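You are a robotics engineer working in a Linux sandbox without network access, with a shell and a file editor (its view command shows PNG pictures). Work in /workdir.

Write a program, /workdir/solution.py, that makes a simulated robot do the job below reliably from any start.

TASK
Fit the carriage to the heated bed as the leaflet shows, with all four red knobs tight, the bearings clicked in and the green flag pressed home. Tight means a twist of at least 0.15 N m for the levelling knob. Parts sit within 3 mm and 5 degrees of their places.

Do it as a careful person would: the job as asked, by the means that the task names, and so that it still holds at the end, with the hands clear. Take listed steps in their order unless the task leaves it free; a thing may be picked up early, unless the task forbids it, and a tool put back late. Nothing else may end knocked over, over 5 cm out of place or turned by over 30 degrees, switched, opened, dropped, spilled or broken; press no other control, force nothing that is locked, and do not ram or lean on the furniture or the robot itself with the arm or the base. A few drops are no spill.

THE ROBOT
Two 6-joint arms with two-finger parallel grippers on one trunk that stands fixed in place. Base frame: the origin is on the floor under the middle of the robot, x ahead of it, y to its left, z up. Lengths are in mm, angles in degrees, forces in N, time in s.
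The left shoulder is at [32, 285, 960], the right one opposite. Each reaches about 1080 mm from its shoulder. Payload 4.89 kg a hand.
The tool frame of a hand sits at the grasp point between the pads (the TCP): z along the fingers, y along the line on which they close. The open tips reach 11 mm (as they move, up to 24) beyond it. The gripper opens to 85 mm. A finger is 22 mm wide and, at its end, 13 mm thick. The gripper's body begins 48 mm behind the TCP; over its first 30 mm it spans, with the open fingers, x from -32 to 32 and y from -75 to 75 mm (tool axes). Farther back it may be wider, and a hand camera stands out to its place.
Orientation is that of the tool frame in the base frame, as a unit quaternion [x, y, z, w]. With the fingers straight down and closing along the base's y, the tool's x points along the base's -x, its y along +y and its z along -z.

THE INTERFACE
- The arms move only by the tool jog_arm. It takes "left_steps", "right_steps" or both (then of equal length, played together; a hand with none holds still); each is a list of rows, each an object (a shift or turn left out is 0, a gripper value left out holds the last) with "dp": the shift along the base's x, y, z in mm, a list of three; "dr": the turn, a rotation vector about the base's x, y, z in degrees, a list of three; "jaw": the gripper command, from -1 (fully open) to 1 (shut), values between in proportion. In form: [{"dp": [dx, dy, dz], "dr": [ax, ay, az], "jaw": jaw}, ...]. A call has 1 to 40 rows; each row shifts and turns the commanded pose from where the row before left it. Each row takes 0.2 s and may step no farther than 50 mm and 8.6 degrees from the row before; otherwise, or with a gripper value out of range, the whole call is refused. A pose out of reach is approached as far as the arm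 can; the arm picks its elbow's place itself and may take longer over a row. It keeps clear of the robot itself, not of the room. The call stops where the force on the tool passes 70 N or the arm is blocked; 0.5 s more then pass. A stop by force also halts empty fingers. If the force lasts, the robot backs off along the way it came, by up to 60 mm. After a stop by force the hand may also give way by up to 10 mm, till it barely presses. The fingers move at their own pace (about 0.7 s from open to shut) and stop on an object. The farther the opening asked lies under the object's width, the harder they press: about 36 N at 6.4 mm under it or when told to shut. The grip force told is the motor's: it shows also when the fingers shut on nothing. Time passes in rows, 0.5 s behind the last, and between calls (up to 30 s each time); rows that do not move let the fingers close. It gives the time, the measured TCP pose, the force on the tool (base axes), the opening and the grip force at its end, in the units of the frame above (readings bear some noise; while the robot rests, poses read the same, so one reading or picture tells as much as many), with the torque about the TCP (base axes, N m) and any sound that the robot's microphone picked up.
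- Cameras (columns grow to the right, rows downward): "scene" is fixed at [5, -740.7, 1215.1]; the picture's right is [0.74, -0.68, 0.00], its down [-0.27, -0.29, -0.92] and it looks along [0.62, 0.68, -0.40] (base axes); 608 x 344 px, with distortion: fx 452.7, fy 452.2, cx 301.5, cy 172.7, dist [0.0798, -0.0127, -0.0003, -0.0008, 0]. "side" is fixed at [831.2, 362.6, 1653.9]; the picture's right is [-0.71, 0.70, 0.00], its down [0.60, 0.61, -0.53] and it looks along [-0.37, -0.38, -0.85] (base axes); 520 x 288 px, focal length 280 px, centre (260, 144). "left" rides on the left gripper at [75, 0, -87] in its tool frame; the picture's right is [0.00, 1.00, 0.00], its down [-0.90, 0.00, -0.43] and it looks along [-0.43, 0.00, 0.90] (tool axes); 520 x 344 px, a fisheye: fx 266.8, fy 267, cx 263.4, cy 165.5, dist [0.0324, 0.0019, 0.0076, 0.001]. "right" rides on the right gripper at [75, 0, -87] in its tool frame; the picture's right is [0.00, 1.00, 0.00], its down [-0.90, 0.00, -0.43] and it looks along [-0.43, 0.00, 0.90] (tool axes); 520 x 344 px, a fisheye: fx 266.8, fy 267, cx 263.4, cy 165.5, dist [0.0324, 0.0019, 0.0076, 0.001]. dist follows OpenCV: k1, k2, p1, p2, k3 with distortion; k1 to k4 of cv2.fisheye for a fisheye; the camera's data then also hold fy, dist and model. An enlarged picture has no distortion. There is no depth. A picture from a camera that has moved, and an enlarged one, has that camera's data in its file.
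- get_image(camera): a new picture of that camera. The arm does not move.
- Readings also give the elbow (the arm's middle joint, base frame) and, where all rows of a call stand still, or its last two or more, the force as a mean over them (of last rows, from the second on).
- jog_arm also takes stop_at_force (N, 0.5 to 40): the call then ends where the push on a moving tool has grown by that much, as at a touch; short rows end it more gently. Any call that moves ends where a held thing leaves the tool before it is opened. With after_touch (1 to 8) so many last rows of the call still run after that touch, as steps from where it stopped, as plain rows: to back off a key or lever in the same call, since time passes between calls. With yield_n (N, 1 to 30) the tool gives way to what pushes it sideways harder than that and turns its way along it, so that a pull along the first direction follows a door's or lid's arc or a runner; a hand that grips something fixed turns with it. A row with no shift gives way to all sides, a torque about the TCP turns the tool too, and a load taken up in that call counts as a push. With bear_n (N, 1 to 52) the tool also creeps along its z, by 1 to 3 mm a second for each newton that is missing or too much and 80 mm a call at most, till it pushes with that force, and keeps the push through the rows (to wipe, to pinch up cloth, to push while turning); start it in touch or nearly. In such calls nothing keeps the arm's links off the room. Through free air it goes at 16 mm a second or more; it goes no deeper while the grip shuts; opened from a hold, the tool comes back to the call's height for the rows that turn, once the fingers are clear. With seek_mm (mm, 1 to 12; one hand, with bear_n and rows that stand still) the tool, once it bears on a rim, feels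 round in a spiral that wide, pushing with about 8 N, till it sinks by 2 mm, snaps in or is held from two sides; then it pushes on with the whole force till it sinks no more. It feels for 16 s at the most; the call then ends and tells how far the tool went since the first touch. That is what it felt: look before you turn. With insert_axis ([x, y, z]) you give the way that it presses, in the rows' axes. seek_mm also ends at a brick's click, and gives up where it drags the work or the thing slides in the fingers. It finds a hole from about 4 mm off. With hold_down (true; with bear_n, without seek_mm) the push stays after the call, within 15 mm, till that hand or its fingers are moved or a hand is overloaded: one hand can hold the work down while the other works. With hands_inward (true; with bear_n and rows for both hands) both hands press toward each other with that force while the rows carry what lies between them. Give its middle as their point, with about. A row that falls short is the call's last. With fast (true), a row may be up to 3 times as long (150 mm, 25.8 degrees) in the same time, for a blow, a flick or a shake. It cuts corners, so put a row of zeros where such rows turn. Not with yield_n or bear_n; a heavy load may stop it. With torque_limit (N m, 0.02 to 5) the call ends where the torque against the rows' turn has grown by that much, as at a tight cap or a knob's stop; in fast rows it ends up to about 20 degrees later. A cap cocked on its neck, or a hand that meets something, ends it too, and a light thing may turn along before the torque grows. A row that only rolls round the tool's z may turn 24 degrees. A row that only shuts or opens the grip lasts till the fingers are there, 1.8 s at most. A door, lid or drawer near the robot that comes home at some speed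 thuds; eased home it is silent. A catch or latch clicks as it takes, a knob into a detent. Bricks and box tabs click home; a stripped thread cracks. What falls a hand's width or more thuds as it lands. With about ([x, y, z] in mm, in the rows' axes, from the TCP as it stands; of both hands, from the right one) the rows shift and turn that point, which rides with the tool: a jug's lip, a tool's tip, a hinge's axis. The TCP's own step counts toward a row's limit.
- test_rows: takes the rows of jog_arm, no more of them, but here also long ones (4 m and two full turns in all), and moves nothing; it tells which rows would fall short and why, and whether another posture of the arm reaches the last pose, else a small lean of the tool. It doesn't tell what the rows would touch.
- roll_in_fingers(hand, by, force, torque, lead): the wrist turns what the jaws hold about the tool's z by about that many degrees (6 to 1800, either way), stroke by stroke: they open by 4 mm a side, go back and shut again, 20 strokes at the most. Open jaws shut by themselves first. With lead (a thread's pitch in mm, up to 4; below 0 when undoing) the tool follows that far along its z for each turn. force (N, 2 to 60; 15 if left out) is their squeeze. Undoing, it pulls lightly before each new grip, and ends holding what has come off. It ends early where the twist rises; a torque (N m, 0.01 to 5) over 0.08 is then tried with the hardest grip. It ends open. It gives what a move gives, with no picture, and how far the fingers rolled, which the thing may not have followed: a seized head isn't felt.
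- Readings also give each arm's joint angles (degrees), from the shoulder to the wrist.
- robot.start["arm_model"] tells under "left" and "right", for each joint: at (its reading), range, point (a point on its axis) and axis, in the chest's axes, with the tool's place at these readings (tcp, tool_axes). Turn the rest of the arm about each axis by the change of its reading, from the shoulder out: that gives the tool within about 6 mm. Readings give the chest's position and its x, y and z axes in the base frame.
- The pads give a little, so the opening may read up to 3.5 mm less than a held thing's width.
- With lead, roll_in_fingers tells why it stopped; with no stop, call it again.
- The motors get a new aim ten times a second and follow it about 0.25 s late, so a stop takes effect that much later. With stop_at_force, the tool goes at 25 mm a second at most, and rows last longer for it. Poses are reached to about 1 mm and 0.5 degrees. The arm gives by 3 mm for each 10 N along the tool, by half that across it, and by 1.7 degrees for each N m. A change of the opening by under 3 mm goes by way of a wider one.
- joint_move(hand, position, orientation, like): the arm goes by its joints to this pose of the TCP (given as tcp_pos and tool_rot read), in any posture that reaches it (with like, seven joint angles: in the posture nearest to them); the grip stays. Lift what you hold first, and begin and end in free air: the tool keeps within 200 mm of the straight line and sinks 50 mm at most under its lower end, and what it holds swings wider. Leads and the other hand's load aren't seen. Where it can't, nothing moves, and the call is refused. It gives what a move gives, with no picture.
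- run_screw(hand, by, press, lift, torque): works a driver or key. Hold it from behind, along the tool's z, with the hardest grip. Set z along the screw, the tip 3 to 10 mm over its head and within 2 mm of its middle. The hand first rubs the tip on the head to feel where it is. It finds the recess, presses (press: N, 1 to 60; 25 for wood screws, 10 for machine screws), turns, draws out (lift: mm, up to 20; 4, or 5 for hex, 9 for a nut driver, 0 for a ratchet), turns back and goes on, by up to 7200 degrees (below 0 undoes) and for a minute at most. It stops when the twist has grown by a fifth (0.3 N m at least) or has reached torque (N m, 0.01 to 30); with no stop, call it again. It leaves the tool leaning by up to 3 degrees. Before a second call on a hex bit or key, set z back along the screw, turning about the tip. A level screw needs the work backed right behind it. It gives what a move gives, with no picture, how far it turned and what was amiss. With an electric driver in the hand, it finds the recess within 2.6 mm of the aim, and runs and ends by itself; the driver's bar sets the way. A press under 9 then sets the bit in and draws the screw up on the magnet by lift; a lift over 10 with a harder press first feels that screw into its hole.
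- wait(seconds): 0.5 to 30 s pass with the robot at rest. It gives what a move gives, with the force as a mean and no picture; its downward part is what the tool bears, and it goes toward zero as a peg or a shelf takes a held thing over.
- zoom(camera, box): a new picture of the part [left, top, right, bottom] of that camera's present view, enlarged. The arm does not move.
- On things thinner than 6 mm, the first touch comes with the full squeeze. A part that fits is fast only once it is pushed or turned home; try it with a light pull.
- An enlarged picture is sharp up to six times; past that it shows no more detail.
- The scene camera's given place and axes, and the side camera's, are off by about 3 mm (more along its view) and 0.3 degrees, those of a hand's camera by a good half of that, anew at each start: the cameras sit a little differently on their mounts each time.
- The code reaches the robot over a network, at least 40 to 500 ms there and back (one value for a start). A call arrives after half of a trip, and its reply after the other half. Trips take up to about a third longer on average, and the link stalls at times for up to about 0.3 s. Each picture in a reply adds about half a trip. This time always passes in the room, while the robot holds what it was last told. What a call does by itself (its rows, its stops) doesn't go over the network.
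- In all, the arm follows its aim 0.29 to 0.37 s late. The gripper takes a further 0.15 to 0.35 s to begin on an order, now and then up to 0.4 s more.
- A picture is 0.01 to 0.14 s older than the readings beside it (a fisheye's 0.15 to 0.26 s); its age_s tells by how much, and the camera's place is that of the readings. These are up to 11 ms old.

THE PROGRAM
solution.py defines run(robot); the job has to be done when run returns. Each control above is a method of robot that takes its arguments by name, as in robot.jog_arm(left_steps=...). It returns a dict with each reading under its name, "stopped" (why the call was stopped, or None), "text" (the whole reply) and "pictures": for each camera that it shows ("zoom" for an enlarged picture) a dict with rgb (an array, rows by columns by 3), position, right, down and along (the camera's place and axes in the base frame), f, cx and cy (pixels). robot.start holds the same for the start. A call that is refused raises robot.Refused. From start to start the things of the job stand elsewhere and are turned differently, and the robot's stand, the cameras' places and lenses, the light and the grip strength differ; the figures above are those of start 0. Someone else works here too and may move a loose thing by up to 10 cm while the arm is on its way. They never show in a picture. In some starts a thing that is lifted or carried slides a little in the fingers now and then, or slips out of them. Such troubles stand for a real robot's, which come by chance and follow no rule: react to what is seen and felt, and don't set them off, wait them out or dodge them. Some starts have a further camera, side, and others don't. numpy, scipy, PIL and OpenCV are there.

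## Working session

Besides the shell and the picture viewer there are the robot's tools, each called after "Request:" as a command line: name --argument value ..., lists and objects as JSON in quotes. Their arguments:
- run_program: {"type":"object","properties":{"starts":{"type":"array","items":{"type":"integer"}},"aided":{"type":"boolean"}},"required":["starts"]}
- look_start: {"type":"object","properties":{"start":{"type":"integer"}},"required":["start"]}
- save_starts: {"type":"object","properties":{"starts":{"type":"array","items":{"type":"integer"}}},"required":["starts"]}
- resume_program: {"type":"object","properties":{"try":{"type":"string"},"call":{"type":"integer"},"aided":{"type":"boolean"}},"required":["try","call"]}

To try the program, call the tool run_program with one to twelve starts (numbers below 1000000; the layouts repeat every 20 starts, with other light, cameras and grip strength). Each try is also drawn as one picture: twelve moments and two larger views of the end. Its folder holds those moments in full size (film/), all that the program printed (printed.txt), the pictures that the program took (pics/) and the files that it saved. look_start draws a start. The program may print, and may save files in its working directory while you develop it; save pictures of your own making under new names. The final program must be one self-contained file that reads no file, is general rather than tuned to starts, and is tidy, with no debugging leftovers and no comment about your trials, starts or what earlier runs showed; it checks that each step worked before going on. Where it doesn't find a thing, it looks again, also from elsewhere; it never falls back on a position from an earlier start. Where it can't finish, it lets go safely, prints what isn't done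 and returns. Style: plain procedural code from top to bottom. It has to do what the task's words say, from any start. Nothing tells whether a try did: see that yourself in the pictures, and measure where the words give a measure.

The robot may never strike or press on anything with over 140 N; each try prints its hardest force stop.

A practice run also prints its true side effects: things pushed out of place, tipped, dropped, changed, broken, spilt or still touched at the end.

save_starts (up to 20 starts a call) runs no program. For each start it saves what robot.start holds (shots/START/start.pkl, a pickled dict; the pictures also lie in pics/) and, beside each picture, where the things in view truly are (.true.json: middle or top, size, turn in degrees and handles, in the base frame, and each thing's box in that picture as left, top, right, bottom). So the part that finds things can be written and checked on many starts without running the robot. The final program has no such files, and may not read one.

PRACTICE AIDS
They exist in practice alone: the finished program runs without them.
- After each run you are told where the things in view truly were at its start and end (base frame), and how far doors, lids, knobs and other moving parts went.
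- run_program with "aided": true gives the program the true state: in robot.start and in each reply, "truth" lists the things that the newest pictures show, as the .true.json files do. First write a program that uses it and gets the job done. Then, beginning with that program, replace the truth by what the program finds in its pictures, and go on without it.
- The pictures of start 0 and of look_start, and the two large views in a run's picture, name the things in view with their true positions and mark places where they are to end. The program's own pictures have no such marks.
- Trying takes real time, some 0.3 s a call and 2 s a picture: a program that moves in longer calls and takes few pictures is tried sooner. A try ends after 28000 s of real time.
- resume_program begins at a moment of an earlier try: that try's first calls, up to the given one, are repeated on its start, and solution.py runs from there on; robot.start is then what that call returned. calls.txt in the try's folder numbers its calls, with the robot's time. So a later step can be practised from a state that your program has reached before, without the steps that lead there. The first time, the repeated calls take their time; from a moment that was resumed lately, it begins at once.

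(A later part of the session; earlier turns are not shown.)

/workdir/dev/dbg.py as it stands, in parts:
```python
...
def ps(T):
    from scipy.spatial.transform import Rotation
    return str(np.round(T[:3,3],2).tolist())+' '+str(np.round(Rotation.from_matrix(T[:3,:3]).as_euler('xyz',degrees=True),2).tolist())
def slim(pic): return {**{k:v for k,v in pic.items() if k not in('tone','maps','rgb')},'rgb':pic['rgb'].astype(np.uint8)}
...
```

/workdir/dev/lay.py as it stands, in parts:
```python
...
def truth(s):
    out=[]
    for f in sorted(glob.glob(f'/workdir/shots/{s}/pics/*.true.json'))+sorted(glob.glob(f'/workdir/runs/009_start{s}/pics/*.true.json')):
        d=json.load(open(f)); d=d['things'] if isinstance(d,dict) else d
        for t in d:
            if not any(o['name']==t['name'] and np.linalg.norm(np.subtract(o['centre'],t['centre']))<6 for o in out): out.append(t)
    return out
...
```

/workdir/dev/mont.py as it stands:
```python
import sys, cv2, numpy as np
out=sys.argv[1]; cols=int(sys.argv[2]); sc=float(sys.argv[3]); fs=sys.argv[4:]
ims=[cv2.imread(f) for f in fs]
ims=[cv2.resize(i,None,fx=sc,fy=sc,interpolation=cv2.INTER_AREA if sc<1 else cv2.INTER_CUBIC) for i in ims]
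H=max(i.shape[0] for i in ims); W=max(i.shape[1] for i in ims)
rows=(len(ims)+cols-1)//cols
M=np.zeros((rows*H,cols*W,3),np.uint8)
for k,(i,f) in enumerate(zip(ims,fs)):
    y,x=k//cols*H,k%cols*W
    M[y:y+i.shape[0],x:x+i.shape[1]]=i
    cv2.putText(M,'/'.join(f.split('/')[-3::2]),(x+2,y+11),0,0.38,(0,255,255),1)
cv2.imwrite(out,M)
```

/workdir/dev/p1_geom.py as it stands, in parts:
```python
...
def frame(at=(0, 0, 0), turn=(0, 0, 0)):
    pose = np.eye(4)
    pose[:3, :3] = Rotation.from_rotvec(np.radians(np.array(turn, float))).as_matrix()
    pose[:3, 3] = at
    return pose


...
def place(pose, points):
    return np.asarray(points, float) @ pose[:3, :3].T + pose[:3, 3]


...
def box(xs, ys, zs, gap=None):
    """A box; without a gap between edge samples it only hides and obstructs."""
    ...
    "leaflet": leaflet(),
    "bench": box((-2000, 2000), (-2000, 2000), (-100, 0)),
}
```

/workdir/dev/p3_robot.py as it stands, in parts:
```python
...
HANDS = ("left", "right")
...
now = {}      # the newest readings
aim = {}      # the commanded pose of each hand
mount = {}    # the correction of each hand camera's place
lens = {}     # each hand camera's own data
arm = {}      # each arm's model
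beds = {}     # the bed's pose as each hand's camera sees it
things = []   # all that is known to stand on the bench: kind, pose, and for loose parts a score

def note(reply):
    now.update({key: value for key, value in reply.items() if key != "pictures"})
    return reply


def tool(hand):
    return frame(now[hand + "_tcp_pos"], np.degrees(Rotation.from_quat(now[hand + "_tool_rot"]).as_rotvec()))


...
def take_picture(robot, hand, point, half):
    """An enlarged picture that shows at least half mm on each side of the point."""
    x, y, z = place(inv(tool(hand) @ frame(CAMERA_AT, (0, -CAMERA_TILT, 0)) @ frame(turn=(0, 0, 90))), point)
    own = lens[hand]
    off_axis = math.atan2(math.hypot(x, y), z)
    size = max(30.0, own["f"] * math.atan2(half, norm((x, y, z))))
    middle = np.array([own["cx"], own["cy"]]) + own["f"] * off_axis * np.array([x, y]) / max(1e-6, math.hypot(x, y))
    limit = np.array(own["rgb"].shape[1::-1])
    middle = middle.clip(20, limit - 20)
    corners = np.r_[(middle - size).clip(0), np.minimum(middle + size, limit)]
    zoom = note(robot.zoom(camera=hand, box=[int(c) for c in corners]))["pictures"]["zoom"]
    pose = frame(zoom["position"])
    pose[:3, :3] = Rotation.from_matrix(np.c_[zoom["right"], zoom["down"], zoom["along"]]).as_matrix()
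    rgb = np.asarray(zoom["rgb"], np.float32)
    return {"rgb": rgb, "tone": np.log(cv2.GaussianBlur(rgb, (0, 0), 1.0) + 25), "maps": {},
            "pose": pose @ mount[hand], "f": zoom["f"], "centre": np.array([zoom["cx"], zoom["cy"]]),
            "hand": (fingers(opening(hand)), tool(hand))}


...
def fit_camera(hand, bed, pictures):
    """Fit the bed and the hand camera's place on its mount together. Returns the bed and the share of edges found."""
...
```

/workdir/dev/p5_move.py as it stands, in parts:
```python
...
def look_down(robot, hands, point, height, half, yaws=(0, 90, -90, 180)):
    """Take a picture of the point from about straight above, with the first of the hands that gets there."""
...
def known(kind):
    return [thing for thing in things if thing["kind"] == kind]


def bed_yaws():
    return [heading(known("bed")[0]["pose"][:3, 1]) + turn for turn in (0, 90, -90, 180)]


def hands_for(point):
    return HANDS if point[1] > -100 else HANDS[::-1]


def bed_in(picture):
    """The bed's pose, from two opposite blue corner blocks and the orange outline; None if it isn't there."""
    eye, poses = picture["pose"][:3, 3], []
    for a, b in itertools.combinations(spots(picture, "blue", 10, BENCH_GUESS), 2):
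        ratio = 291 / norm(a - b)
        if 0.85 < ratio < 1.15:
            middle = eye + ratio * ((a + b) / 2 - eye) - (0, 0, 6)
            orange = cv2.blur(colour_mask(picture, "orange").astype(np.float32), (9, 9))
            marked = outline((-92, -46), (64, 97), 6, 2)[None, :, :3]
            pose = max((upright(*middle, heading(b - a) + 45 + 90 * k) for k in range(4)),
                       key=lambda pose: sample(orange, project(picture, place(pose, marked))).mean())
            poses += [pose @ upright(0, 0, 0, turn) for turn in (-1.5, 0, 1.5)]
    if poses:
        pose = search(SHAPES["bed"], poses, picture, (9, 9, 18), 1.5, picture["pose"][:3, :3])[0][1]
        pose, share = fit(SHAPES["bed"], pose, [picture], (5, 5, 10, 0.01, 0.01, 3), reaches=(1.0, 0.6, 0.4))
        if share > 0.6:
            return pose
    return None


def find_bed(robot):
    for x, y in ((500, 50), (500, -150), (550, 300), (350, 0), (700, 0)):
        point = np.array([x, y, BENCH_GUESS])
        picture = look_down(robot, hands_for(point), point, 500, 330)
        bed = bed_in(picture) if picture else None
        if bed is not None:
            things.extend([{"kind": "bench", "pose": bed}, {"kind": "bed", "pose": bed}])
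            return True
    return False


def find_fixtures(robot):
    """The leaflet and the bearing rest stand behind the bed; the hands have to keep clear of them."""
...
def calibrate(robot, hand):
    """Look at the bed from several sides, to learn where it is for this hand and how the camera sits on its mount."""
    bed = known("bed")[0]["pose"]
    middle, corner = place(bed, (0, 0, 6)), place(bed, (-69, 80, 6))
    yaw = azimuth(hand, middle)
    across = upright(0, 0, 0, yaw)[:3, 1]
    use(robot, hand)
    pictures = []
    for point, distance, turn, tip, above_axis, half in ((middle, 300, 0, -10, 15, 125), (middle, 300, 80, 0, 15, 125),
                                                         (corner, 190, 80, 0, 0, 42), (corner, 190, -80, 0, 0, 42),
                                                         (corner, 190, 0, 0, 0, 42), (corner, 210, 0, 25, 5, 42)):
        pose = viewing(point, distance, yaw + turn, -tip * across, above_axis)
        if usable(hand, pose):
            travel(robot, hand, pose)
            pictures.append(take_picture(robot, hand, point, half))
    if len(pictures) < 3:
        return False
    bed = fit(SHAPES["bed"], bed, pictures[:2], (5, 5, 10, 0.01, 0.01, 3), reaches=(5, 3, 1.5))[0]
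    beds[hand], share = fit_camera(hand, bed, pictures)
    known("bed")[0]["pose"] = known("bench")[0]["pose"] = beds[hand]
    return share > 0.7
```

```bash
cd /workdir; cat dev/x1.py dev/x1h.py dev/x2.py dev/x3.py; ls start0/pics runs/009_start7 runs/009_start7/pics | head -60
```

```text
import sys; sys.path.insert(0,'/workdir/dev')
from dbg import *
import types
M=types.SimpleNamespace(**globals())
def brief(r,h): 
    extra=[l for l in r['text'].split('\n') if not l.startswith(('left_','right_','chest','t:','left joints','right joints'))]
    print('   ',now['t'],now[h+'_tcp_pos'],now[h+'_contact_force'],now.get(h+'_mean force'),now[h+'_moment'],opening(h),now[h+'_finger_force'],extra)
K=[0]
def ov(pic,kind,T):
    K[0]+=1; overlay(M,pic,[(kind,T)],f'ov{K[0]:02d}.png')
beds={}
def travel(robot,h,T,z=860):
    a=aim[h].copy(); b=T.copy(); z=max(z,a[2,3],b[2,3]); a[2,3]=z; b[2,3]=z
    s=move(robot,h,a,b,T)
    if s: print('STOP',s)
def park(robot,h): travel(robot,h,pointing((380,640*(1 if h=='left' else -1),1060),0))
def calib(robot,h,bed):
    pics=[]; corner=place(bed,(-69,80,6)); mid=place(bed,(0,0,6))
    az=azimuth(h,mid); out=upright(0,0,0,az)[:3,1]
    for P,d,yaw,pitch,up,half in ((mid,300,0,-10,15,125),(mid,300,80,0,15,125),(corner,180,80,0,0,42),(corner,180,-80,0,0,42),(corner,180,0,0,0,42),(corner,200,0,30,5,42)):
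        travel(robot,h,viewing(P,d,az+yaw,-pitch*out,up),830)
        pics.append(take_picture(robot,h,P,half))
    bed,sh=fit_camera(h,bed,pics); print('calib',h,ps(bed),ps(mount[h]),sh); beds[h]=bed
    ov(pics[0],'bed',bed); ov(pics[-1],'bed',bed)
LY=frame(turn=(0,90,0))
MID={'strain relief':0,'short spacer':7,'long spacer':9,'carriage':0,'knob':5.5,'bearing':7.5,'flag':0}
# grasp: point, yaw of tool in part, width, tip height above foot
GR={'strain relief':((12,6),0,14,8.5),'short spacer':((0,0),None,16,3),'long spacer':((0,0),None,16,3),'carriage':((0,0),90,36,8.5),'knob':((0,0),None,40,1.5),'bearing':((0,0),0,15,2.5),'flag':((0,0),90,10,11)}
HALF={'strain relief':32,'short spacer':20,'long spacer':22,'carriage':125,'knob':32,'bearing':34,'flag':28}
def pick(robot,h,kind,t,pyaw=0):
    z0=beds[h][2,3]+t['foot_top_z'][0]-740
    T=upright(t['centre'][0]+1,t['centre'][1]-1,z0+MID[kind],t['yaw'])
    if kind=='bearing': T=T@LY
    (gx,gy),gyaw,w,tz=GR[kind]
    yaw=pyaw if gyaw is None else pyaw+wrap(2*(t['yaw']+gyaw-pyaw))/2
    set_opening(robot,h,w+12)
    travel(robot,h,pointing((*T[:2,3],z0+(200 if kind=='carriage' else 110)),yaw))
    pic=take_picture(robot,h,T[:3,3],HALF[kind])
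    cands=[T@upright(0,0,0,a) for a in range(0,26,3)] if kind=='knob' else [T]
    sc,T=search(SHAPES[kind],cands,pic,4)[0]
    T,sh=fit(SHAPES[kind],T,[pic],(3,3,.01,.01,.01,5)); print(kind,ps(T),sc,sh); ov(pic,kind,T)
    pyw=heading(T[:3,2]) if kind=='bearing' else heading(T[:3,0])
    yaw=pyaw if gyaw is None else yaw+wrap(2*(pyw+gyaw-yaw))/2
    p=place(T,(gx,gy,0)); G=pointing((p[0],p[1],z0+tz+tip_length(w)),yaw)
    move(robot,h,shifted(G,(0,0,30))); s=move(robot,h,G,pace=4,stop_at_force=5); print(s); settle(robot,h,G,.5)
    set_opening(robot,h,0); brief(now,h)
    held=inv(tool(h))@T
    move(robot,h,shifted(aim[h],(0,0,70)),pace=15); brief(now,h)
    return inhand(robot,h,kind,held)
def inhand(robot,h,kind,held):
    T=tool(h)@held
    pic=take_picture(robot,h,T[:3,3],HALF[kind])
    T,sh=fit(SHAPES[kind],T,[pic],(3,2,1,1,3,2),pic['hand'][1][:3,:3]); ov(pic,kind,T)
    h2=inv(tool(h))@T; print('inhand',ps(held),'->',ps(h2),sh); return h2
def put(robot,h,kind,held,target,rise,yaw=None,force=5):
    if yaw is not None:
        G=pointing((0,0,0),yaw); G=shifted(G,target[:3,3]-(G@held)[:3,3])
    else: G=target@inv(held)
    travel(robot,h,shifted(G,(0,0,rise+3)),850)
    held=inhand(robot,h,kind,held)
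    if yaw is not None: G=shifted(G,target[:3,3]-(G@held)[:3,3])
    else: G=target@inv(held)
    settle(robot,h,shifted(G,(0,0,rise+3))); print('goal',ps(G),'at',ps(tool(h)))
    s=move(robot,h,shifted(aim[h],(0,0,-rise-6)),pace=1.5,stop_at_force=force); brief(now,h)
    print('short by',np.round(tool(h)[:3,3]-G[:3,3],2))
    return G
def leave(robot,h,kind,target,w):
    set_opening(robot,h,w+6); brief(now,h)
    move(robot,h,shifted(aim[h],(0,0,70)),pace=10); brief(now,h)
    pic=take_picture(robot,h,target[:3,3],HALF[kind]); ov(pic,kind,target)
def run(robot):
    note(robot.start)
    for h in HANDS:
        aim[h]=tool(h); mount[h]=np.eye(4); lens[h]=robot.start['pictures'][h]; arm[h]=robot.start['arm_model'][h]
    tr=robot.start['truth']; tr=tr['things'] if isinstance(tr,dict) else tr
    get=lambda n:[t for t in tr if t['name']==n]
    b=get('heated bed')[0]; bed=upright(b['centre'][0],b['centre'][1],740,b['yaw'])
    park(robot,'left'); calib(robot,'right',bed); park(robot,'right'); calib(robot,'left',bed)
    h='left'; B=beds[h]
    held=pick(robot,h,'strain relief',get('strain relief')[0],-80)
    t=B@upright(-69,79,6); put(robot,h,'strain relief',held,t,36); leave(robot,h,'strain relief',t,14)
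    park(robot,h); h='right'; B=beds[h]
    held=pick(robot,h,'short spacer',get('short spacer')[0])
    t=B@upright(-78,78,17); put(robot,h,'short spacer',held,t,32,-65); leave(robot,h,'short spacer',t,16)
    for s,th in zip(STUDS[1:],get('long spacer')):
        held=pick(robot,h,'long spacer',th)
        t=B@upright(*s,15); put(robot,h,'long spacer',held,t,36,0); leave(robot,h,'long spacer',t,16)
    park(robot,h); h='left'; B=beds[h]
    held=pick(robot,h,'carriage',get('bed carriage')[0],-80)
    t=B@upright(0,0,24); put(robot,h,'carriage',held,t,18); leave(robot,h,'carriage',t,36)
    park(robot,h); h='right'; B=beds[h]
    held=pick(robot,h,'knob',get('levelling knob')[0])
    t=B@upright(*STUDS[3],33.5); put(robot,h,'knob',held,t,14,0)
    pickle.dump((beds,mount,aim,held),open('/workdir/dev/st1.pkl','wb'))
    r=note(robot.roll_in_fingers(hand=h,by=1800,lead=0.7,torque=0.25)); brief(r,h)
    r=note(robot.roll_in_fingers(hand=h,by=1800,lead=0.7,torque=0.25)); brief(r,h)
    aim[h]=tool(h)
    leave(robot,h,'knob',t,42)

import sys; sys.path.insert(0,'/workdir/dev')
from dbg import *
import types
M=types.SimpleNamespace(**globals())
def brief(r,h): 
    extra=[l for l in r['text'].split('\n') if not l.startswith(('left_','right_','chest','t:','left joints','right joints'))]
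    print('   ',now['t'],now[h+'_tcp_pos'],now[h+'_contact_force'],now.get(h+'_mean force'),now[h+'_moment'],opening(h),now[h+'_finger_force'],extra)
K=[0]
def ov(pic,kind,T):
    K[0]+=1; overlay(M,pic,[(kind,T)],f'ov{K[0]:02d}.png')
beds={}
def travel(robot,h,T,z=860):
    a=aim[h].copy(); b=T.copy(); z=max(z,a[2,3],b[2,3]); a[2,3]=z; b[2,3]=z
    s=move(robot,h,a,b,T)
    if s: print('STOP',s)
def park(robot,h): travel(robot,h,pointing((380,640*(1 if h=='left' else -1),1060),0))
def calib(robot,h,bed):
    pics=[]; corner=place(bed,(-69,80,6)); mid=place(bed,(0,0,6))
    az=azimuth(h,mid); out=upright(0,0,0,az)[:3,1]
    for P,d,yaw,pitch,up,half in ((mid,300,0,-10,15,125),(mid,300,80,0,15,125),(corner,180,80,0,0,42),(corner,180,-80,0,0,42),(corner,180,0,0,0,42),(corner,200,0,30,5,42)):
        travel(robot,h,viewing(P,d,az+yaw,-pitch*out,up),830)
        pics.append(take_picture(robot,h,P,half))
    bed,sh=fit_camera(h,bed,pics); print('calib',h,ps(bed),ps(mount[h]),sh); beds[h]=bed
    ov(pics[0],'bed',bed); ov(pics[-1],'bed',bed)
LY=frame(turn=(0,90,0))
MID={'strain relief':0,'short spacer':7,'long spacer':9,'carriage':0,'knob':5.5,'bearing':7.5,'flag':0}
# grasp: point, yaw of tool in part, width, tip height above foot
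GR={'strain relief':((12,6),0,14,8.5),'short spacer':((0,0),None,16,3),'long spacer':((0,0),None,16,3),'carriage':((0,0),90,36,8.5),'knob':((0,0),None,40,1.5),'bearing':((0,0),0,15,2.5),'flag':((0,0),90,10,11)}
HALF={'strain relief':32,'short spacer':20,'long spacer':22,'carriage':125,'knob':32,'bearing':34,'flag':28}
def pick(robot,h,kind,t,pyaw=0):
    z0=beds[h][2,3]+t['foot_top_z'][0]-740
    T=upright(t['centre'][0]+1,t['centre'][1]-1,z0+MID[kind],t['yaw'])
    if kind=='bearing': T=T@LY
    (gx,gy),gyaw,w,tz=GR[kind]
    yaw=pyaw if gyaw is None else pyaw+wrap(2*(t['yaw']+gyaw-pyaw))/2
    set_opening(robot,h,w+12)
    travel(robot,h,pointing((*T[:2,3],z0+(200 if kind=='carriage' else 110)),yaw))
    pic=take_picture(robot,h,T[:3,3],HALF[kind])
    cands=[T@upright(0,0,0,a) for a in range(0,26,3)] if kind=='knob' else [T]
    sc,T=search(SHAPES[kind],cands,pic,4)[0]
    T,sh=fit(SHAPES[kind],T,[pic],(3,3,.01,.01,.01,5)); print(kind,ps(T),sc,sh); ov(pic,kind,T)
    pyw=heading(T[:3,2]) if kind=='bearing' else heading(T[:3,0])
    yaw=pyaw if gyaw is None else yaw+wrap(2*(pyw+gyaw-yaw))/2
    p=place(T,(gx,gy,0)); G=pointing((p[0],p[1],z0+tz+tip_length(w)),yaw)
    move(robot,h,shifted(G,(0,0,30))); s=move(robot,h,G,pace=4,stop_at_force=5); print(s); settle(robot,h,G,.5)
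    set_opening(robot,h,0); brief(now,h)
    held=inv(tool(h))@T
    move(robot,h,shifted(aim[h],(0,0,70)),pace=15); brief(now,h)
    return inhand(robot,h,kind,held)
def inhand(robot,h,kind,held):
    T=tool(h)@held
    pic=take_picture(robot,h,T[:3,3],HALF[kind])
    T,sh=fit(SHAPES[kind],T,[pic],(3,2,1,1,3,2),pic['hand'][1][:3,:3]); ov(pic,kind,T)
    h2=inv(tool(h))@T; print('inhand',ps(held),'->',ps(h2),sh); return h2
def put(robot,h,kind,held,target,rise,yaw=None,force=5):
    if yaw is not None:
        G=pointing((0,0,0),yaw); G=shifted(G,target[:3,3]-(G@held)[:3,3])
    else: G=target@inv(held)
    travel(robot,h,shifted(G,(0,0,rise+3)),850)
    held=inhand(robot,h,kind,held)
    if yaw is not None: G=shifted(G,target[:3,3]-(G@held)[:3,3])
    else: G=target@inv(held)
    settle(robot,h,shifted(G,(0,0,rise+3))); print('goal',ps(G),'at',ps(tool(h)))
    s=move(robot,h,shifted(aim[h],(0,0,-rise-6)),pace=1.5,stop_at_force=force); brief(now,h)
    print('short by',np.round(tool(h)[:3,3]-G[:3,3],2))
    return G
def leave(robot,h,kind,target,w):
    set_opening(robot,h,w+6); brief(now,h)
    move(robot,h,shifted(aim[h],(0,0,70)),pace=10); brief(now,h)
    pic=take_picture(robot,h,target[:3,3],HALF[kind]); ov(pic,kind,target)

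import sys; sys.path.insert(0,'/workdir/dev')
from dbg import *
def travel(robot,h,T,z=860):
    a=aim[h].copy(); b=T.copy(); z=max(z,a[2,3],b[2,3]); a[2,3]=z; b[2,3]=z
    s=move(robot,h,a,b,T)
    if s or norm(tool(h)[:3,3]-T[:3,3])>4: print('STOP',s,ps(T),ps(tool(h)))
def park(robot,h): travel(robot,h,pointing((380,640*(1 if h=='left' else -1),1080),0))
def high_view(h,P,yaw,d=400):
    across=upright(0,0,0,azimuth(h,P))[:3,1]; own=upright(0,0,0,yaw)[:3,1]
    for tip in (0,8,-8,16,-16,24,32,40):
        T=viewing(P,d/math.cos(math.radians(tip)),yaw,12*own-tip*across,13.5)
        if in_reach(h,T): return T
def run(robot):
    note(robot.start)
    for h in HANDS:
        aim[h]=tool(h); mount[h]=np.eye(4); lens[h]=robot.start['pictures'][h]; arm[h]=robot.start['arm_model'][h]
    out={'over':[],'tiles':[],'close':[]}
    park(robot,'right')
    P=np.array([500,50,740.]); travel(robot,'left',high_view('left',P,0,500),1080)
    pic=take_picture(robot,'left',P,330); out['over'].append(slim(pic))
    tr=now['truth']; tr=tr['things'] if isinstance(tr,dict) else tr
    b=[t for t in tr if t['name']=='heated bed'][0]; bed=upright(b['centre'][0],b['centre'][1],740,b['yaw']); out['bed']=bed
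    things={}
    for h,xy in (('left',((0,-30),(0,230),(-280,230),(-280,-30))),('right',((280,-30),(280,230)))):
        for x,y in xy:
            P=place(bed,(x,y,0)); T=high_view(h,P,b['yaw']+90)
            if T is None: print('no view',x,y); continue
            travel(robot,h,T,1060); out['tiles'].append(slim(take_picture(robot,h,P,160)))
            tr=now['truth']=robot.wait(seconds=0.5).get('truth') if 0 else now['truth']
        park(robot,h)
    out['t']=now['t']
    pickle.dump(out,open('survey.pkl','wb'))
def step(robot,h,dz,G,**o):
    move(robot,h,shifted(aim[h],(0,0,dz)),**o); print('   left %.2f aim %.2f'%(tool(h)[2,3]-G[2,3],aim[h][2,3]-G[2,3]),np.round(tool(h)[:2,3]-G[:2,3],1),now[h+'_mean force'],[l[:60] for l in now['text'].split('\n') if l.startswith(('heard','stopped'))])
    return now[h+'_mean force'][2]
def pull(robot,h,G):
    print('pull')
    for k in range(8):
        step(robot,h,1.5,G)
        if 'pop' in now['text'] or tool(h)[2,3]-G[2,3]>4: break
def run(robot):
    note(robot.start)
    st=pickle.load(open('/workdir/shots/0/start.pkl','rb'))
    b,m,a,held=pickle.load(open('/workdir/dev/st1.pkl','rb'))
    beds.update(b); mount.update(m); aim.update(a)
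    for h in HANDS: lens[h]=st['pictures'][h]; arm[h]=st['arm_model'][h]
    h='right'; B=beds[h]; aim[h]=tool(h); print(ps(B))
    import json
    tr=json.load(open('/workdir/shots/0/pics/000_scene.true.json')); tr=tr['things'] if isinstance(tr,dict) else tr
    get=lambda n:[t for t in tr if t['name']==n]
    move(robot,h,shifted(aim[h],(0,0,50)))
    bs=sorted(get('linear bearing'),key=lambda t:t['centre'][1])
    held=pick(robot,h,'bearing',bs[0])
    t=B@upright(0,-34,36.5)@LY
    yaw=heading(B[:3,0]); 
    ax=(tool(h)@held)[:3,2]; off=wrap(2*(heading(ax)-tool_yaw(tool(h))))/2
    G=put(robot,h,'bearing',held,t,16,yaw-off,8)
    pull(robot,h,G); print('re-press')
    step(robot,h,-10,G,pace=1.5,stop_at_force=8); pull(robot,h,G)
    print('out and in'); step(robot,h,15,G); settle(robot,h,shifted(G,(0,0,16)))
    step(robot,h,-22,G,pace=1.5,stop_at_force=12); pull(robot,h,G)
    print('leave loose'); set_opening(robot,h,21); brief(now,h); step(robot,h,30,G)
    pic=take_picture(robot,h,t[:3,3],34); T,sh=fit(SHAPES['bearing'],t,[pic],(.3,.3,3,.01,.01,.01)); print(ps(inv(B)@T),sh); ov(pic,'bearing',T)
    set_opening(robot,h,0); P=pointing(place(B,(0,-34,44+24.2)),yaw); settle(robot,h,shifted(P,(0,0,10)))
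    print('tip press'); step(robot,h,-16,P,pace=1.5,stop_at_force=12); step(robot,h,30,P); set_opening(robot,h,21)
    pic=take_picture(robot,h,t[:3,3],34); T,sh=fit(SHAPES['bearing'],t,[pic],(.3,.3,3,.01,.01,.01)); print(ps(inv(B)@T),sh); ov(pic,'bearing',T)
    settle(robot,h,shifted(G,(0,0,15))); step(robot,h,-15,G,pace=3); set_opening(robot,h,0); pull(robot,h,G); step(robot,h,-10,G,pace=1.5,stop_at_force=8)
    leave(robot,h,'bearing',t,15)
    sp=dict(get('short spacer')[0]); 
    kind='knob'; held=pick(robot,h,kind,get('levelling knob')[0])
    t=B@upright(*STUDS[3],38); G=pointing((0,0,0),0); G=shifted(G,t[:3,3]-(G@held)[:3,3])
    travel(robot,h,shifted(G,(0,0,14)),850)
    for dx,dy in ((0.7,0),(0,1.3),(-2,1),(1,-3)):
        print('offset',dx,dy); settle(robot,h,shifted(G,(dx,dy,14)))
        step(robot,h,-18,G,pace=1.5,stop_at_force=10)
        if tool(h)[2,3]-G[2,3]>3:
            r=note(robot.jog_arm(right_steps=[{}]*3,bear_n=10,seek_mm=4)); brief(r,h); aim[h]=tool(h); step(robot,h,0,G)
        step(robot,h,G[2,3]+15-aim[h][2,3],G,pace=4)
        held=inhand(robot,h,kind,held)
runs/009_start7:
calls.txt
film
film.png
pics
printed.txt
solution.py
survey.pkl

runs/009_start7/pics:
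000_left.json
000_left.png
000_right.json
000_right.png
000_scene.json
000_scene.png
000_side.json
000_side.png
004_zoom.json
004_zoom.png
006_zoom.json
006_zoom.png
009_zoom.json
009_zoom.png
011_zoom.json
011_zoom.png
014_zoom.json
014_zoom.png
018_zoom.json
018_zoom.png
020_zoom.json
020_zoom.png

start0/pics:
000_left.json
000_left.png
000_right.json
000_right.png
000_scene.json
000_scene.png
000_side.json
000_side.png
```

View /workdir/start0/pics/000_scene.png

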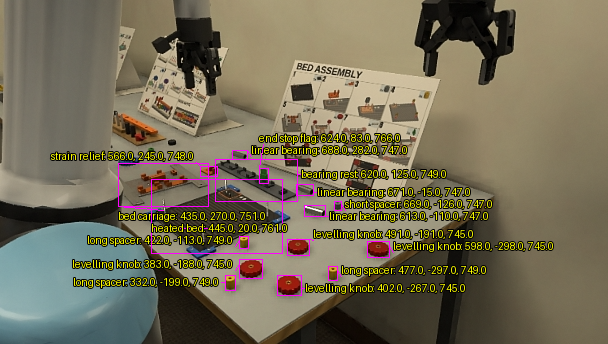

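```bash
cd /workdir; python3 dev/mont.py /tmp/m.png 3 0.6 runs/009_start7/pics/0{06,09,11,14,18,20}_zoom.png; python3 -c "
import cv2;print(cv2.imread('/workdir/runs/009_start7/pics/006_zoom.png').shape)"; cat runs/009_start7/calls.txt | cut -c1-150
```

```text
(520, 520, 3)
1 4.1 s jog_arm
2 6.9 s jog_arm
3 7.1 s zoom
4 9.8 s jog_arm
5 10.1 s zoom
6 13.2 s jog_arm
7 13.4 s zoom
8 16.7 s jog_arm
9 17.0 s zoom
10 20.1 s jog_arm
11 20.3 s zoom
12 23.6 s jog_arm
13 27.4 s jog_arm
14 27.6 s zoom
15 30.7 s jog_arm
16 31.0 s zoom
17 35.5 s jog_arm
```

View /tmp/m.png

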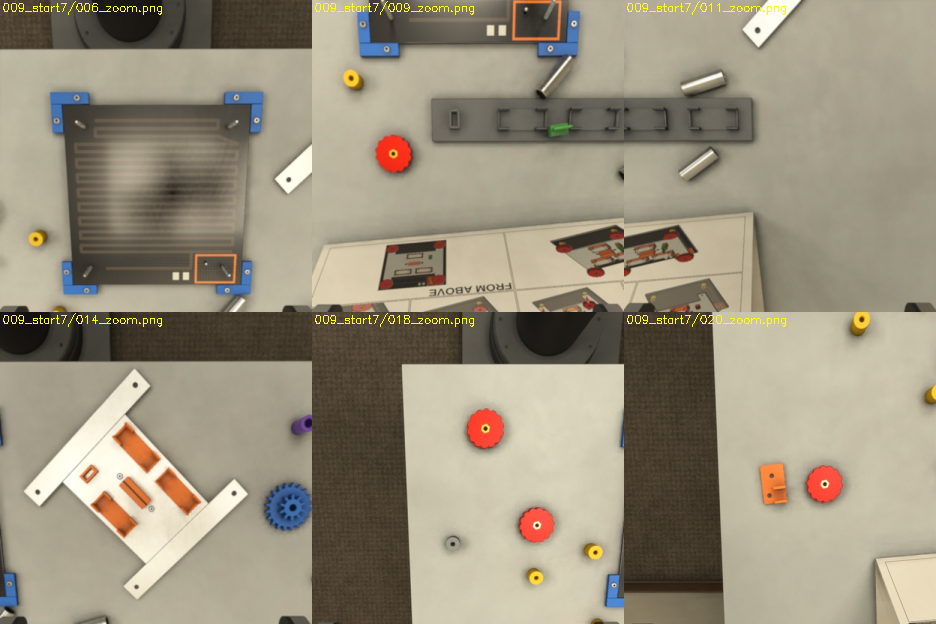

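```bash
cd /workdir; cat > /tmp/n.py <<'E'
import sys; sys.path.insert(0,'/workdir/dev')
from lay import *
own={'heated bed','bearing rest','bed leaflet','bed carriage','levelling knob','end stop flag','linear bearing','long spacer','short spacer','strain relief'}
for s in range(20):
    T=truth(s); b=[t for t in T if t['name']=='heated bed']
    if not b: print(s,'nobed'); continue
    b=b[0]; a=math.radians(b['yaw']); R=np.array([[math.cos(a),-math.sin(a)],[math.sin(a),math.cos(a)]])
    rel=lambda t:np.round(R.T@(np.array(t['centre'][:2])-b['centre'][:2])).astype(int).tolist()
    mine=[t for t in T if t['name'] in own]
    m=sorted(mine,key=lambda t:rel(t)[0])[:2]
    print(s,b['centre'][:2],b['yaw'],'own',[(t['name'][-6:],rel(t)) for t in m],'other',[(t['name'],rel(t),t['foot_top_z'][1]) for t in T if t['name'] not in own][:4])
print(truth(0)[0])
E
python3 /tmp/n.py; python3 dev/mont.py /tmp/m.png 3 0.8 $(ls shots/*/pics/000_side.png | head -9)
```

```text
0 [445.0, 20.0] -90.0 own [('earing', [-262, 243]), ('rriage', [-250, -10])] other []
1 nobed
2 nobed
3 nobed
4 nobed
5 nobed
6 [647.0, 159.0] -135.0 own [('earing', [-295, 128]), ('rriage', [-252, -18])] other []
7 [445.0, 70.0] -90.0 own [('rriage', [-258, -21]), ('earing', [-200, 139])] other []
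8 [576.0, 88.0] -135.0 own [('earing', [-286, 234]), ('rriage', [-240, -8])] other []
9 nobed
10 [445.0, 20.0] -90.0 own [('earing', [-271, 264]), ('rriage', [-269, 1])] other []
11 nobed
12 [495.0, -30.0] -90.0 own [('rriage', [-273, -25]), ('earing', [-182, 112])] other []
13 nobed
14 nobed
15 nobed
16 nobed
17 [495.0, 20.0] -90.0 own [('earing', [-318, 130]), ('rriage', [-262, -22])] other []
18 nobed
19 nobed
{'name': 'strain relief', 'centre': [566.0, 245.0, 748.0], 'size': [42.0, 26.0, 16.0], 'yaw': -90.0, 'tilt': 0, 'foot_top_z': [740.0, 756.0], 'box': [292, 124, 325, 148]}
```

View /tmp/m.png

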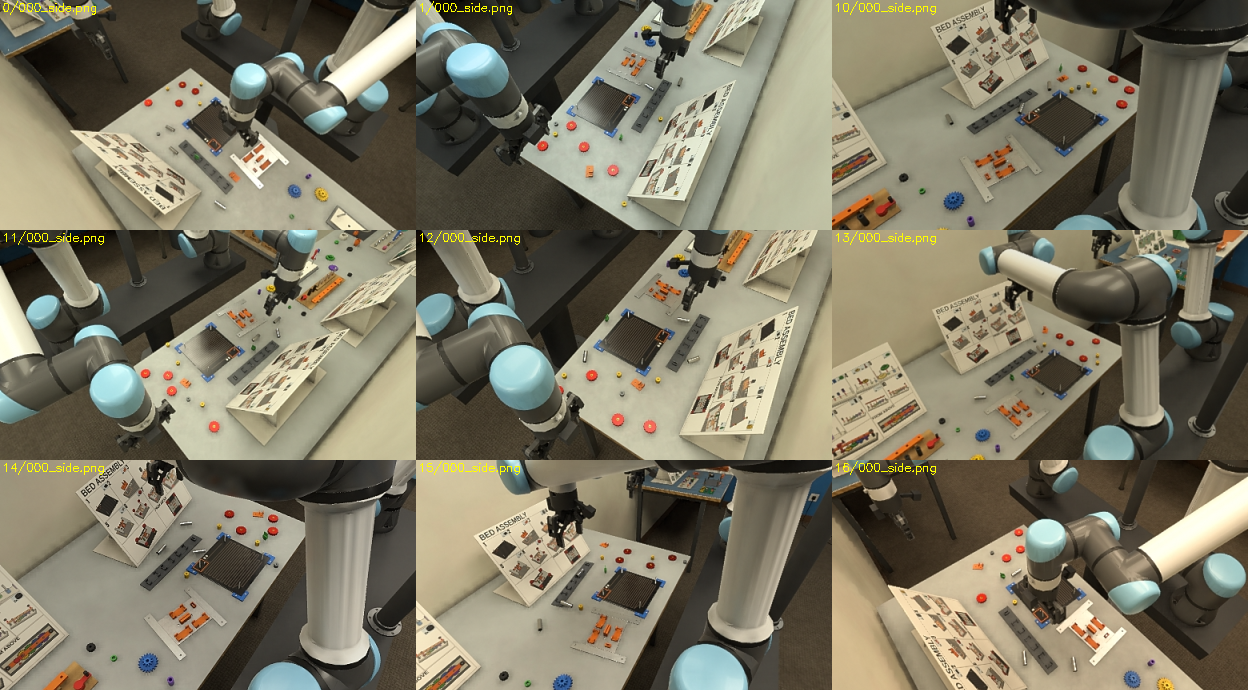

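```bash
cd /workdir; python3 - <<'E'
import re
def sub(f,a,b):
    s=open(f).read(); assert a in s,(f,a); open(f,'w').write(s.replace(a,b))
sub('dev/p3_robot.py',"beds = {}     # the bed's pose as each hand's camera sees it\n","offset = {}   # the correction of each arm's readings, so that both see the bed at the same place\n")
sub('dev/p3_robot.py','''    return frame(now[hand + "_tcp_pos"], np''','''    return offset[hand] @ frame(now[hand + "_tcp_pos"], np''')
sub('dev/p3_robot.py','"pose": pose @ mount[hand]','"pose": offset[hand] @ pose @ mount[hand]')
sub('dev/p5_move.py','''    beds[hand], share = fit_camera(hand, bed, pictures)
    known("bed")[0]["pose"] = known("bench")[0]["pose"] = beds[hand]
    return share > 0.7''','''    bed, share = fit_camera(hand, bed, pictures)
    return bed if share > 0.7 else None''')
sub('dev/p5_move.py','''    if len(pictures) < 3:
        return False''','''    if len(pictures) < 3:
        return None''')
sub('dev/p5_move.py','ratio = 291 /','ratio = 287 /')
sub('dev/p5_move.py','''things.extend([{"kind": "bench", "pose": bed}, {"kind": "bed", "pose": bed}])''','''things.extend({"kind": kind, "pose": bed} for kind in ("bench", "next workplace", "bed"))''')
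sub('dev/p1_geom.py','''    "bench": box''','''    "next workplace": box((-1200, -450), (200, 500), (0, 266)),
    "bench": box''')
E
cat > dev/m_survey.py <<'E'


import sys; sys.path.insert(0,'/workdir/dev')
from dbg import slim, ps
import pickle, time
LOG=[]
_tp=take_picture
def take_picture(robot,hand,point,half):
    p=_tp(robot,hand,point,half); tr=now.get('truth'); tr=tr['things'] if isinstance(tr,dict) else tr
    LOG.append((p,tr,hand)); return p
def run(robot):
    note(robot.start)
    for hand in HANDS:
        offset[hand] = mount[hand] = np.eye(4)
        aim[hand], lens[hand], arm[hand] = tool(hand), robot.start["pictures"][hand], robot.start["arm_model"][hand]
    ok=find_bed(robot); n0=len(LOG); find_fixtures(robot); print('bed',ok,n0,len(LOG)-n0,[t['kind'] for t in things[3:]])
    for hand in HANDS[::-1]:
        bed=calibrate(robot,hand)
        if hand=='right':
            for t in things[:3]: t['pose']=bed
        else:
            offset[hand]=things[2]['pose']@inv(bed); aim[hand]=offset[hand]@aim[hand]
            print('diff',ps(inv(things[2]['pose'])@bed),len(LOG))
    bed=things[2]['pose']; n1=len(LOG)
    for x,y in ((-270,-30),(-270,220),(0,220),(0,-30),(270,-30),(270,220)):
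        point=place(bed,(x,y,0))
        if look_down(robot,hands_for(point),point,400,175,bed_yaws()) is None: print('no view',x,y)
    n2=len(LOG); tr=[]
    for p,T,h in LOG:
        for t in T:
            if not any(o['name']==t['name'] and norm(np.subtract(o['centre'],t['centre']))<6 for o in tr): tr.append(t)
    for name in ('short spacer','linear bearing','end stop flag','strain relief'):
        for t in [t for t in tr if t['name']==name]:
            point=np.array(t['centre'])+(3,-2,0)
            if look_down(robot,hands_for(point),point,190,60,bed_yaws()) is None: print('no close view',name)
    print('t',now['t'],len(tr))
    pickle.dump({'things':things,'n':(n0,n1,n2),'pics':[(slim(p),T,h) for p,T,h in LOG],'truth':tr},open('survey.pkl','wb'))
E
cat dev/p1_geom.py dev/p2_fit.py dev/p3_robot.py dev/p4_find.py dev/p5_move.py dev/m_survey.py > solution.py; python3 -c "import solution"; df -h /workdir | tail -1
```

```text
/dev/vda        252G  1.7G   80G   3% /
```

Request:
run_program --starts '[20,21]' --aided true

```text
start 20: the program ran to its end; ended at 152 s after 57 calls; force stops 0; side effects: none; picture: runs/013_start20/film.png
truly, at the start (base frame, mm): strain relief middle [566.0, 245.0, 748.0], turned -90.0 degrees; short spacer middle [669.0, -127.0, 747.0], turned -117.0 degrees; long spacer middle [332.0, -199.0, 749.0], turned 62.0 degrees; long spacer middle [422.0, -113.0, 749.0], turned 120.0 degrees; long spacer middle [476.0, -297.0, 749.0], turned 11.0 degrees; bed carriage middle [435.0, 269.0, 751.0], turned 175.0 degrees; linear bearing middle [688.0, 281.0, 747.0], turned -78.0 degrees; linear bearing middle [613.0, -110.0, 747.0], turned 106.0 degrees; linear bearing middle [671.0, -15.0, 747.0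], turned -84.0 degrees; levelling knob middle [383.0, -188.0, 745.0], turned 18.0 degrees; levelling knob middle [402.0, -267.0, 745.0], turned 31.0 degrees; levelling knob middle [491.0, -191.0, 745.0], turned 167.0 degrees; levelling knob middle [598.0, -298.0, 745.0], turned -42.0 degrees; end stop flag middle [624.0, 83.0, 766.0], turned -165.0 degrees; bearing rest middle [620.0, 125.0, 749.0], turned -90.0 degrees; thumb nut middle [600.0, 510.0, 746.0], turned 90.0 degrees
truly, at the end (base frame, mm): strain relief middle [566.0, 245.0, 748.0], turned -90.0 degrees; short spacer middle [669.0, -127.0, 747.0], turned -117.0 degrees; long spacer middle [332.0, -199.0, 749.0], turned 62.0 degrees; long spacer middle [422.0, -113.0, 749.0], turned 120.0 degrees; long spacer middle [476.0, -297.0, 749.0], turned 11.0 degrees; bed carriage middle [435.0, 269.0, 751.0], turned 175.0 degrees; linear bearing middle [688.0, 281.0, 747.0], turned -78.0 degrees; linear bearing middle [613.0, -110.0, 747.0], turned 106.0 degrees; linear bearing middle [671.0, -15.0, 747.0], turned -84.0 degrees; levelling knob middle [383.0, -188.0, 745.0], turned 18.0 degrees; levelling knob middle [402.0, -267.0, 745.0], turned 31.0 degrees; levelling knob middle [491.0, -191.0, 745.0], turned 167.0 degrees; levelling knob middle [598.0, -298.0, 745.0], turned -42.0 degrees; end stop flag middle [624.0, 83.0, 766.0], turned -165.0 degrees; bearing rest middle [620.0, 125.0, 749.0], turned -90.0 degrees; thumb nut middle [600.0, 510.0, 746.0], turned 90.0 degrees
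bed True 1 1 ['leaflet', 'rest']
diff [-2.49, -0.69, -0.25] [-0.06, 0.01, -0.03] 14
t 152.1 21

start 21: the program ran to its end; ended at 151 s after 58 calls; force stops 0; side effects: none; picture: runs/013_start21/film.png
truly, at the start (base frame, mm): strain relief middle [559.0, -298.0, 748.0], turned -60.0 degrees; short spacer middle [334.0, -208.0, 747.0], turned 41.0 degrees; long spacer middle [723.0, -333.0, 749.0], turned 64.0 degrees; long spacer middle [363.0, -246.0, 749.0], turned 92.0 degrees; long spacer middle [681.0, 22.0, 749.0], turned -178.0 degrees; bed carriage middle [436.0, 226.0, 751.0], turned -89.0 degrees; linear bearing middle [763.0, 179.0, 747.0], turned 52.0 degrees; linear bearing middle [670.0, 242.0, 747.0], turned -83.0 degrees; linear bearing middle [566.0, 147.0, 747.0], turned -10.0 degrees; levelling knob middle [487.0, -231.0, 745.0], turned 77.0 degrees; levelling knob middle [630.0, -253.0, 745.0], turned 67.0 degrees; levelling knob middle [351.0, -308.0, 745.0], turned 2.0 degrees; levelling knob middle [391.0, -182.0, 745.0], turned 155.0 degrees; end stop flag middle [588.0, -131.0, 758.0], turned -166.0 degrees; bearing rest middle [620.0, 75.0, 749.0], turned -90.0 degrees; heated bed middle [445.0, -30.0, 761.0], turned -90.0 degrees
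truly, at the end (base frame, mm): strain relief middle [559.0, -298.0, 748.0], turned -60.0 degrees; short spacer middle [334.0, -208.0, 747.0], turned 41.0 degrees; long spacer middle [723.0, -333.0, 749.0], turned 64.0 degrees; long spacer middle [363.0, -246.0, 749.0], turned 92.0 degrees; long spacer middle [681.0, 22.0, 749.0], turned -178.0 degrees; bed carriage middle [436.0, 226.0, 751.0], turned -89.0 degrees; linear bearing middle [763.0, 179.0, 747.0], turned 52.0 degrees; linear bearing middle [670.0, 242.0, 747.0], turned -83.0 degrees; linear bearing middle [566.0, 147.0, 747.0], turned -10.0 degrees; levelling knob middle [487.0, -231.0, 745.0], turned 77.0 degrees; levelling knob middle [630.0, -253.0, 745.0], turned 67.0 degrees; levelling knob middle [351.0, -308.0, 745.0], turned 2.0 degrees; levelling knob middle [391.0, -182.0, 745.0], turned 155.0 degrees; end stop flag middle [588.0, -131.0, 758.0], turned -166.0 degrees; bed leaflet middle [809.0, -94.0, 873.0], turned -89.0 degrees; heated bed middle [445.0, -30.0, 761.0], turned -90.0 degrees
bed True 1 1 ['leaflet', 'rest']
diff [0.53, -3.2, -0.37] [-0.04, -0.09, -0.0] 14
t 150.8 22
```

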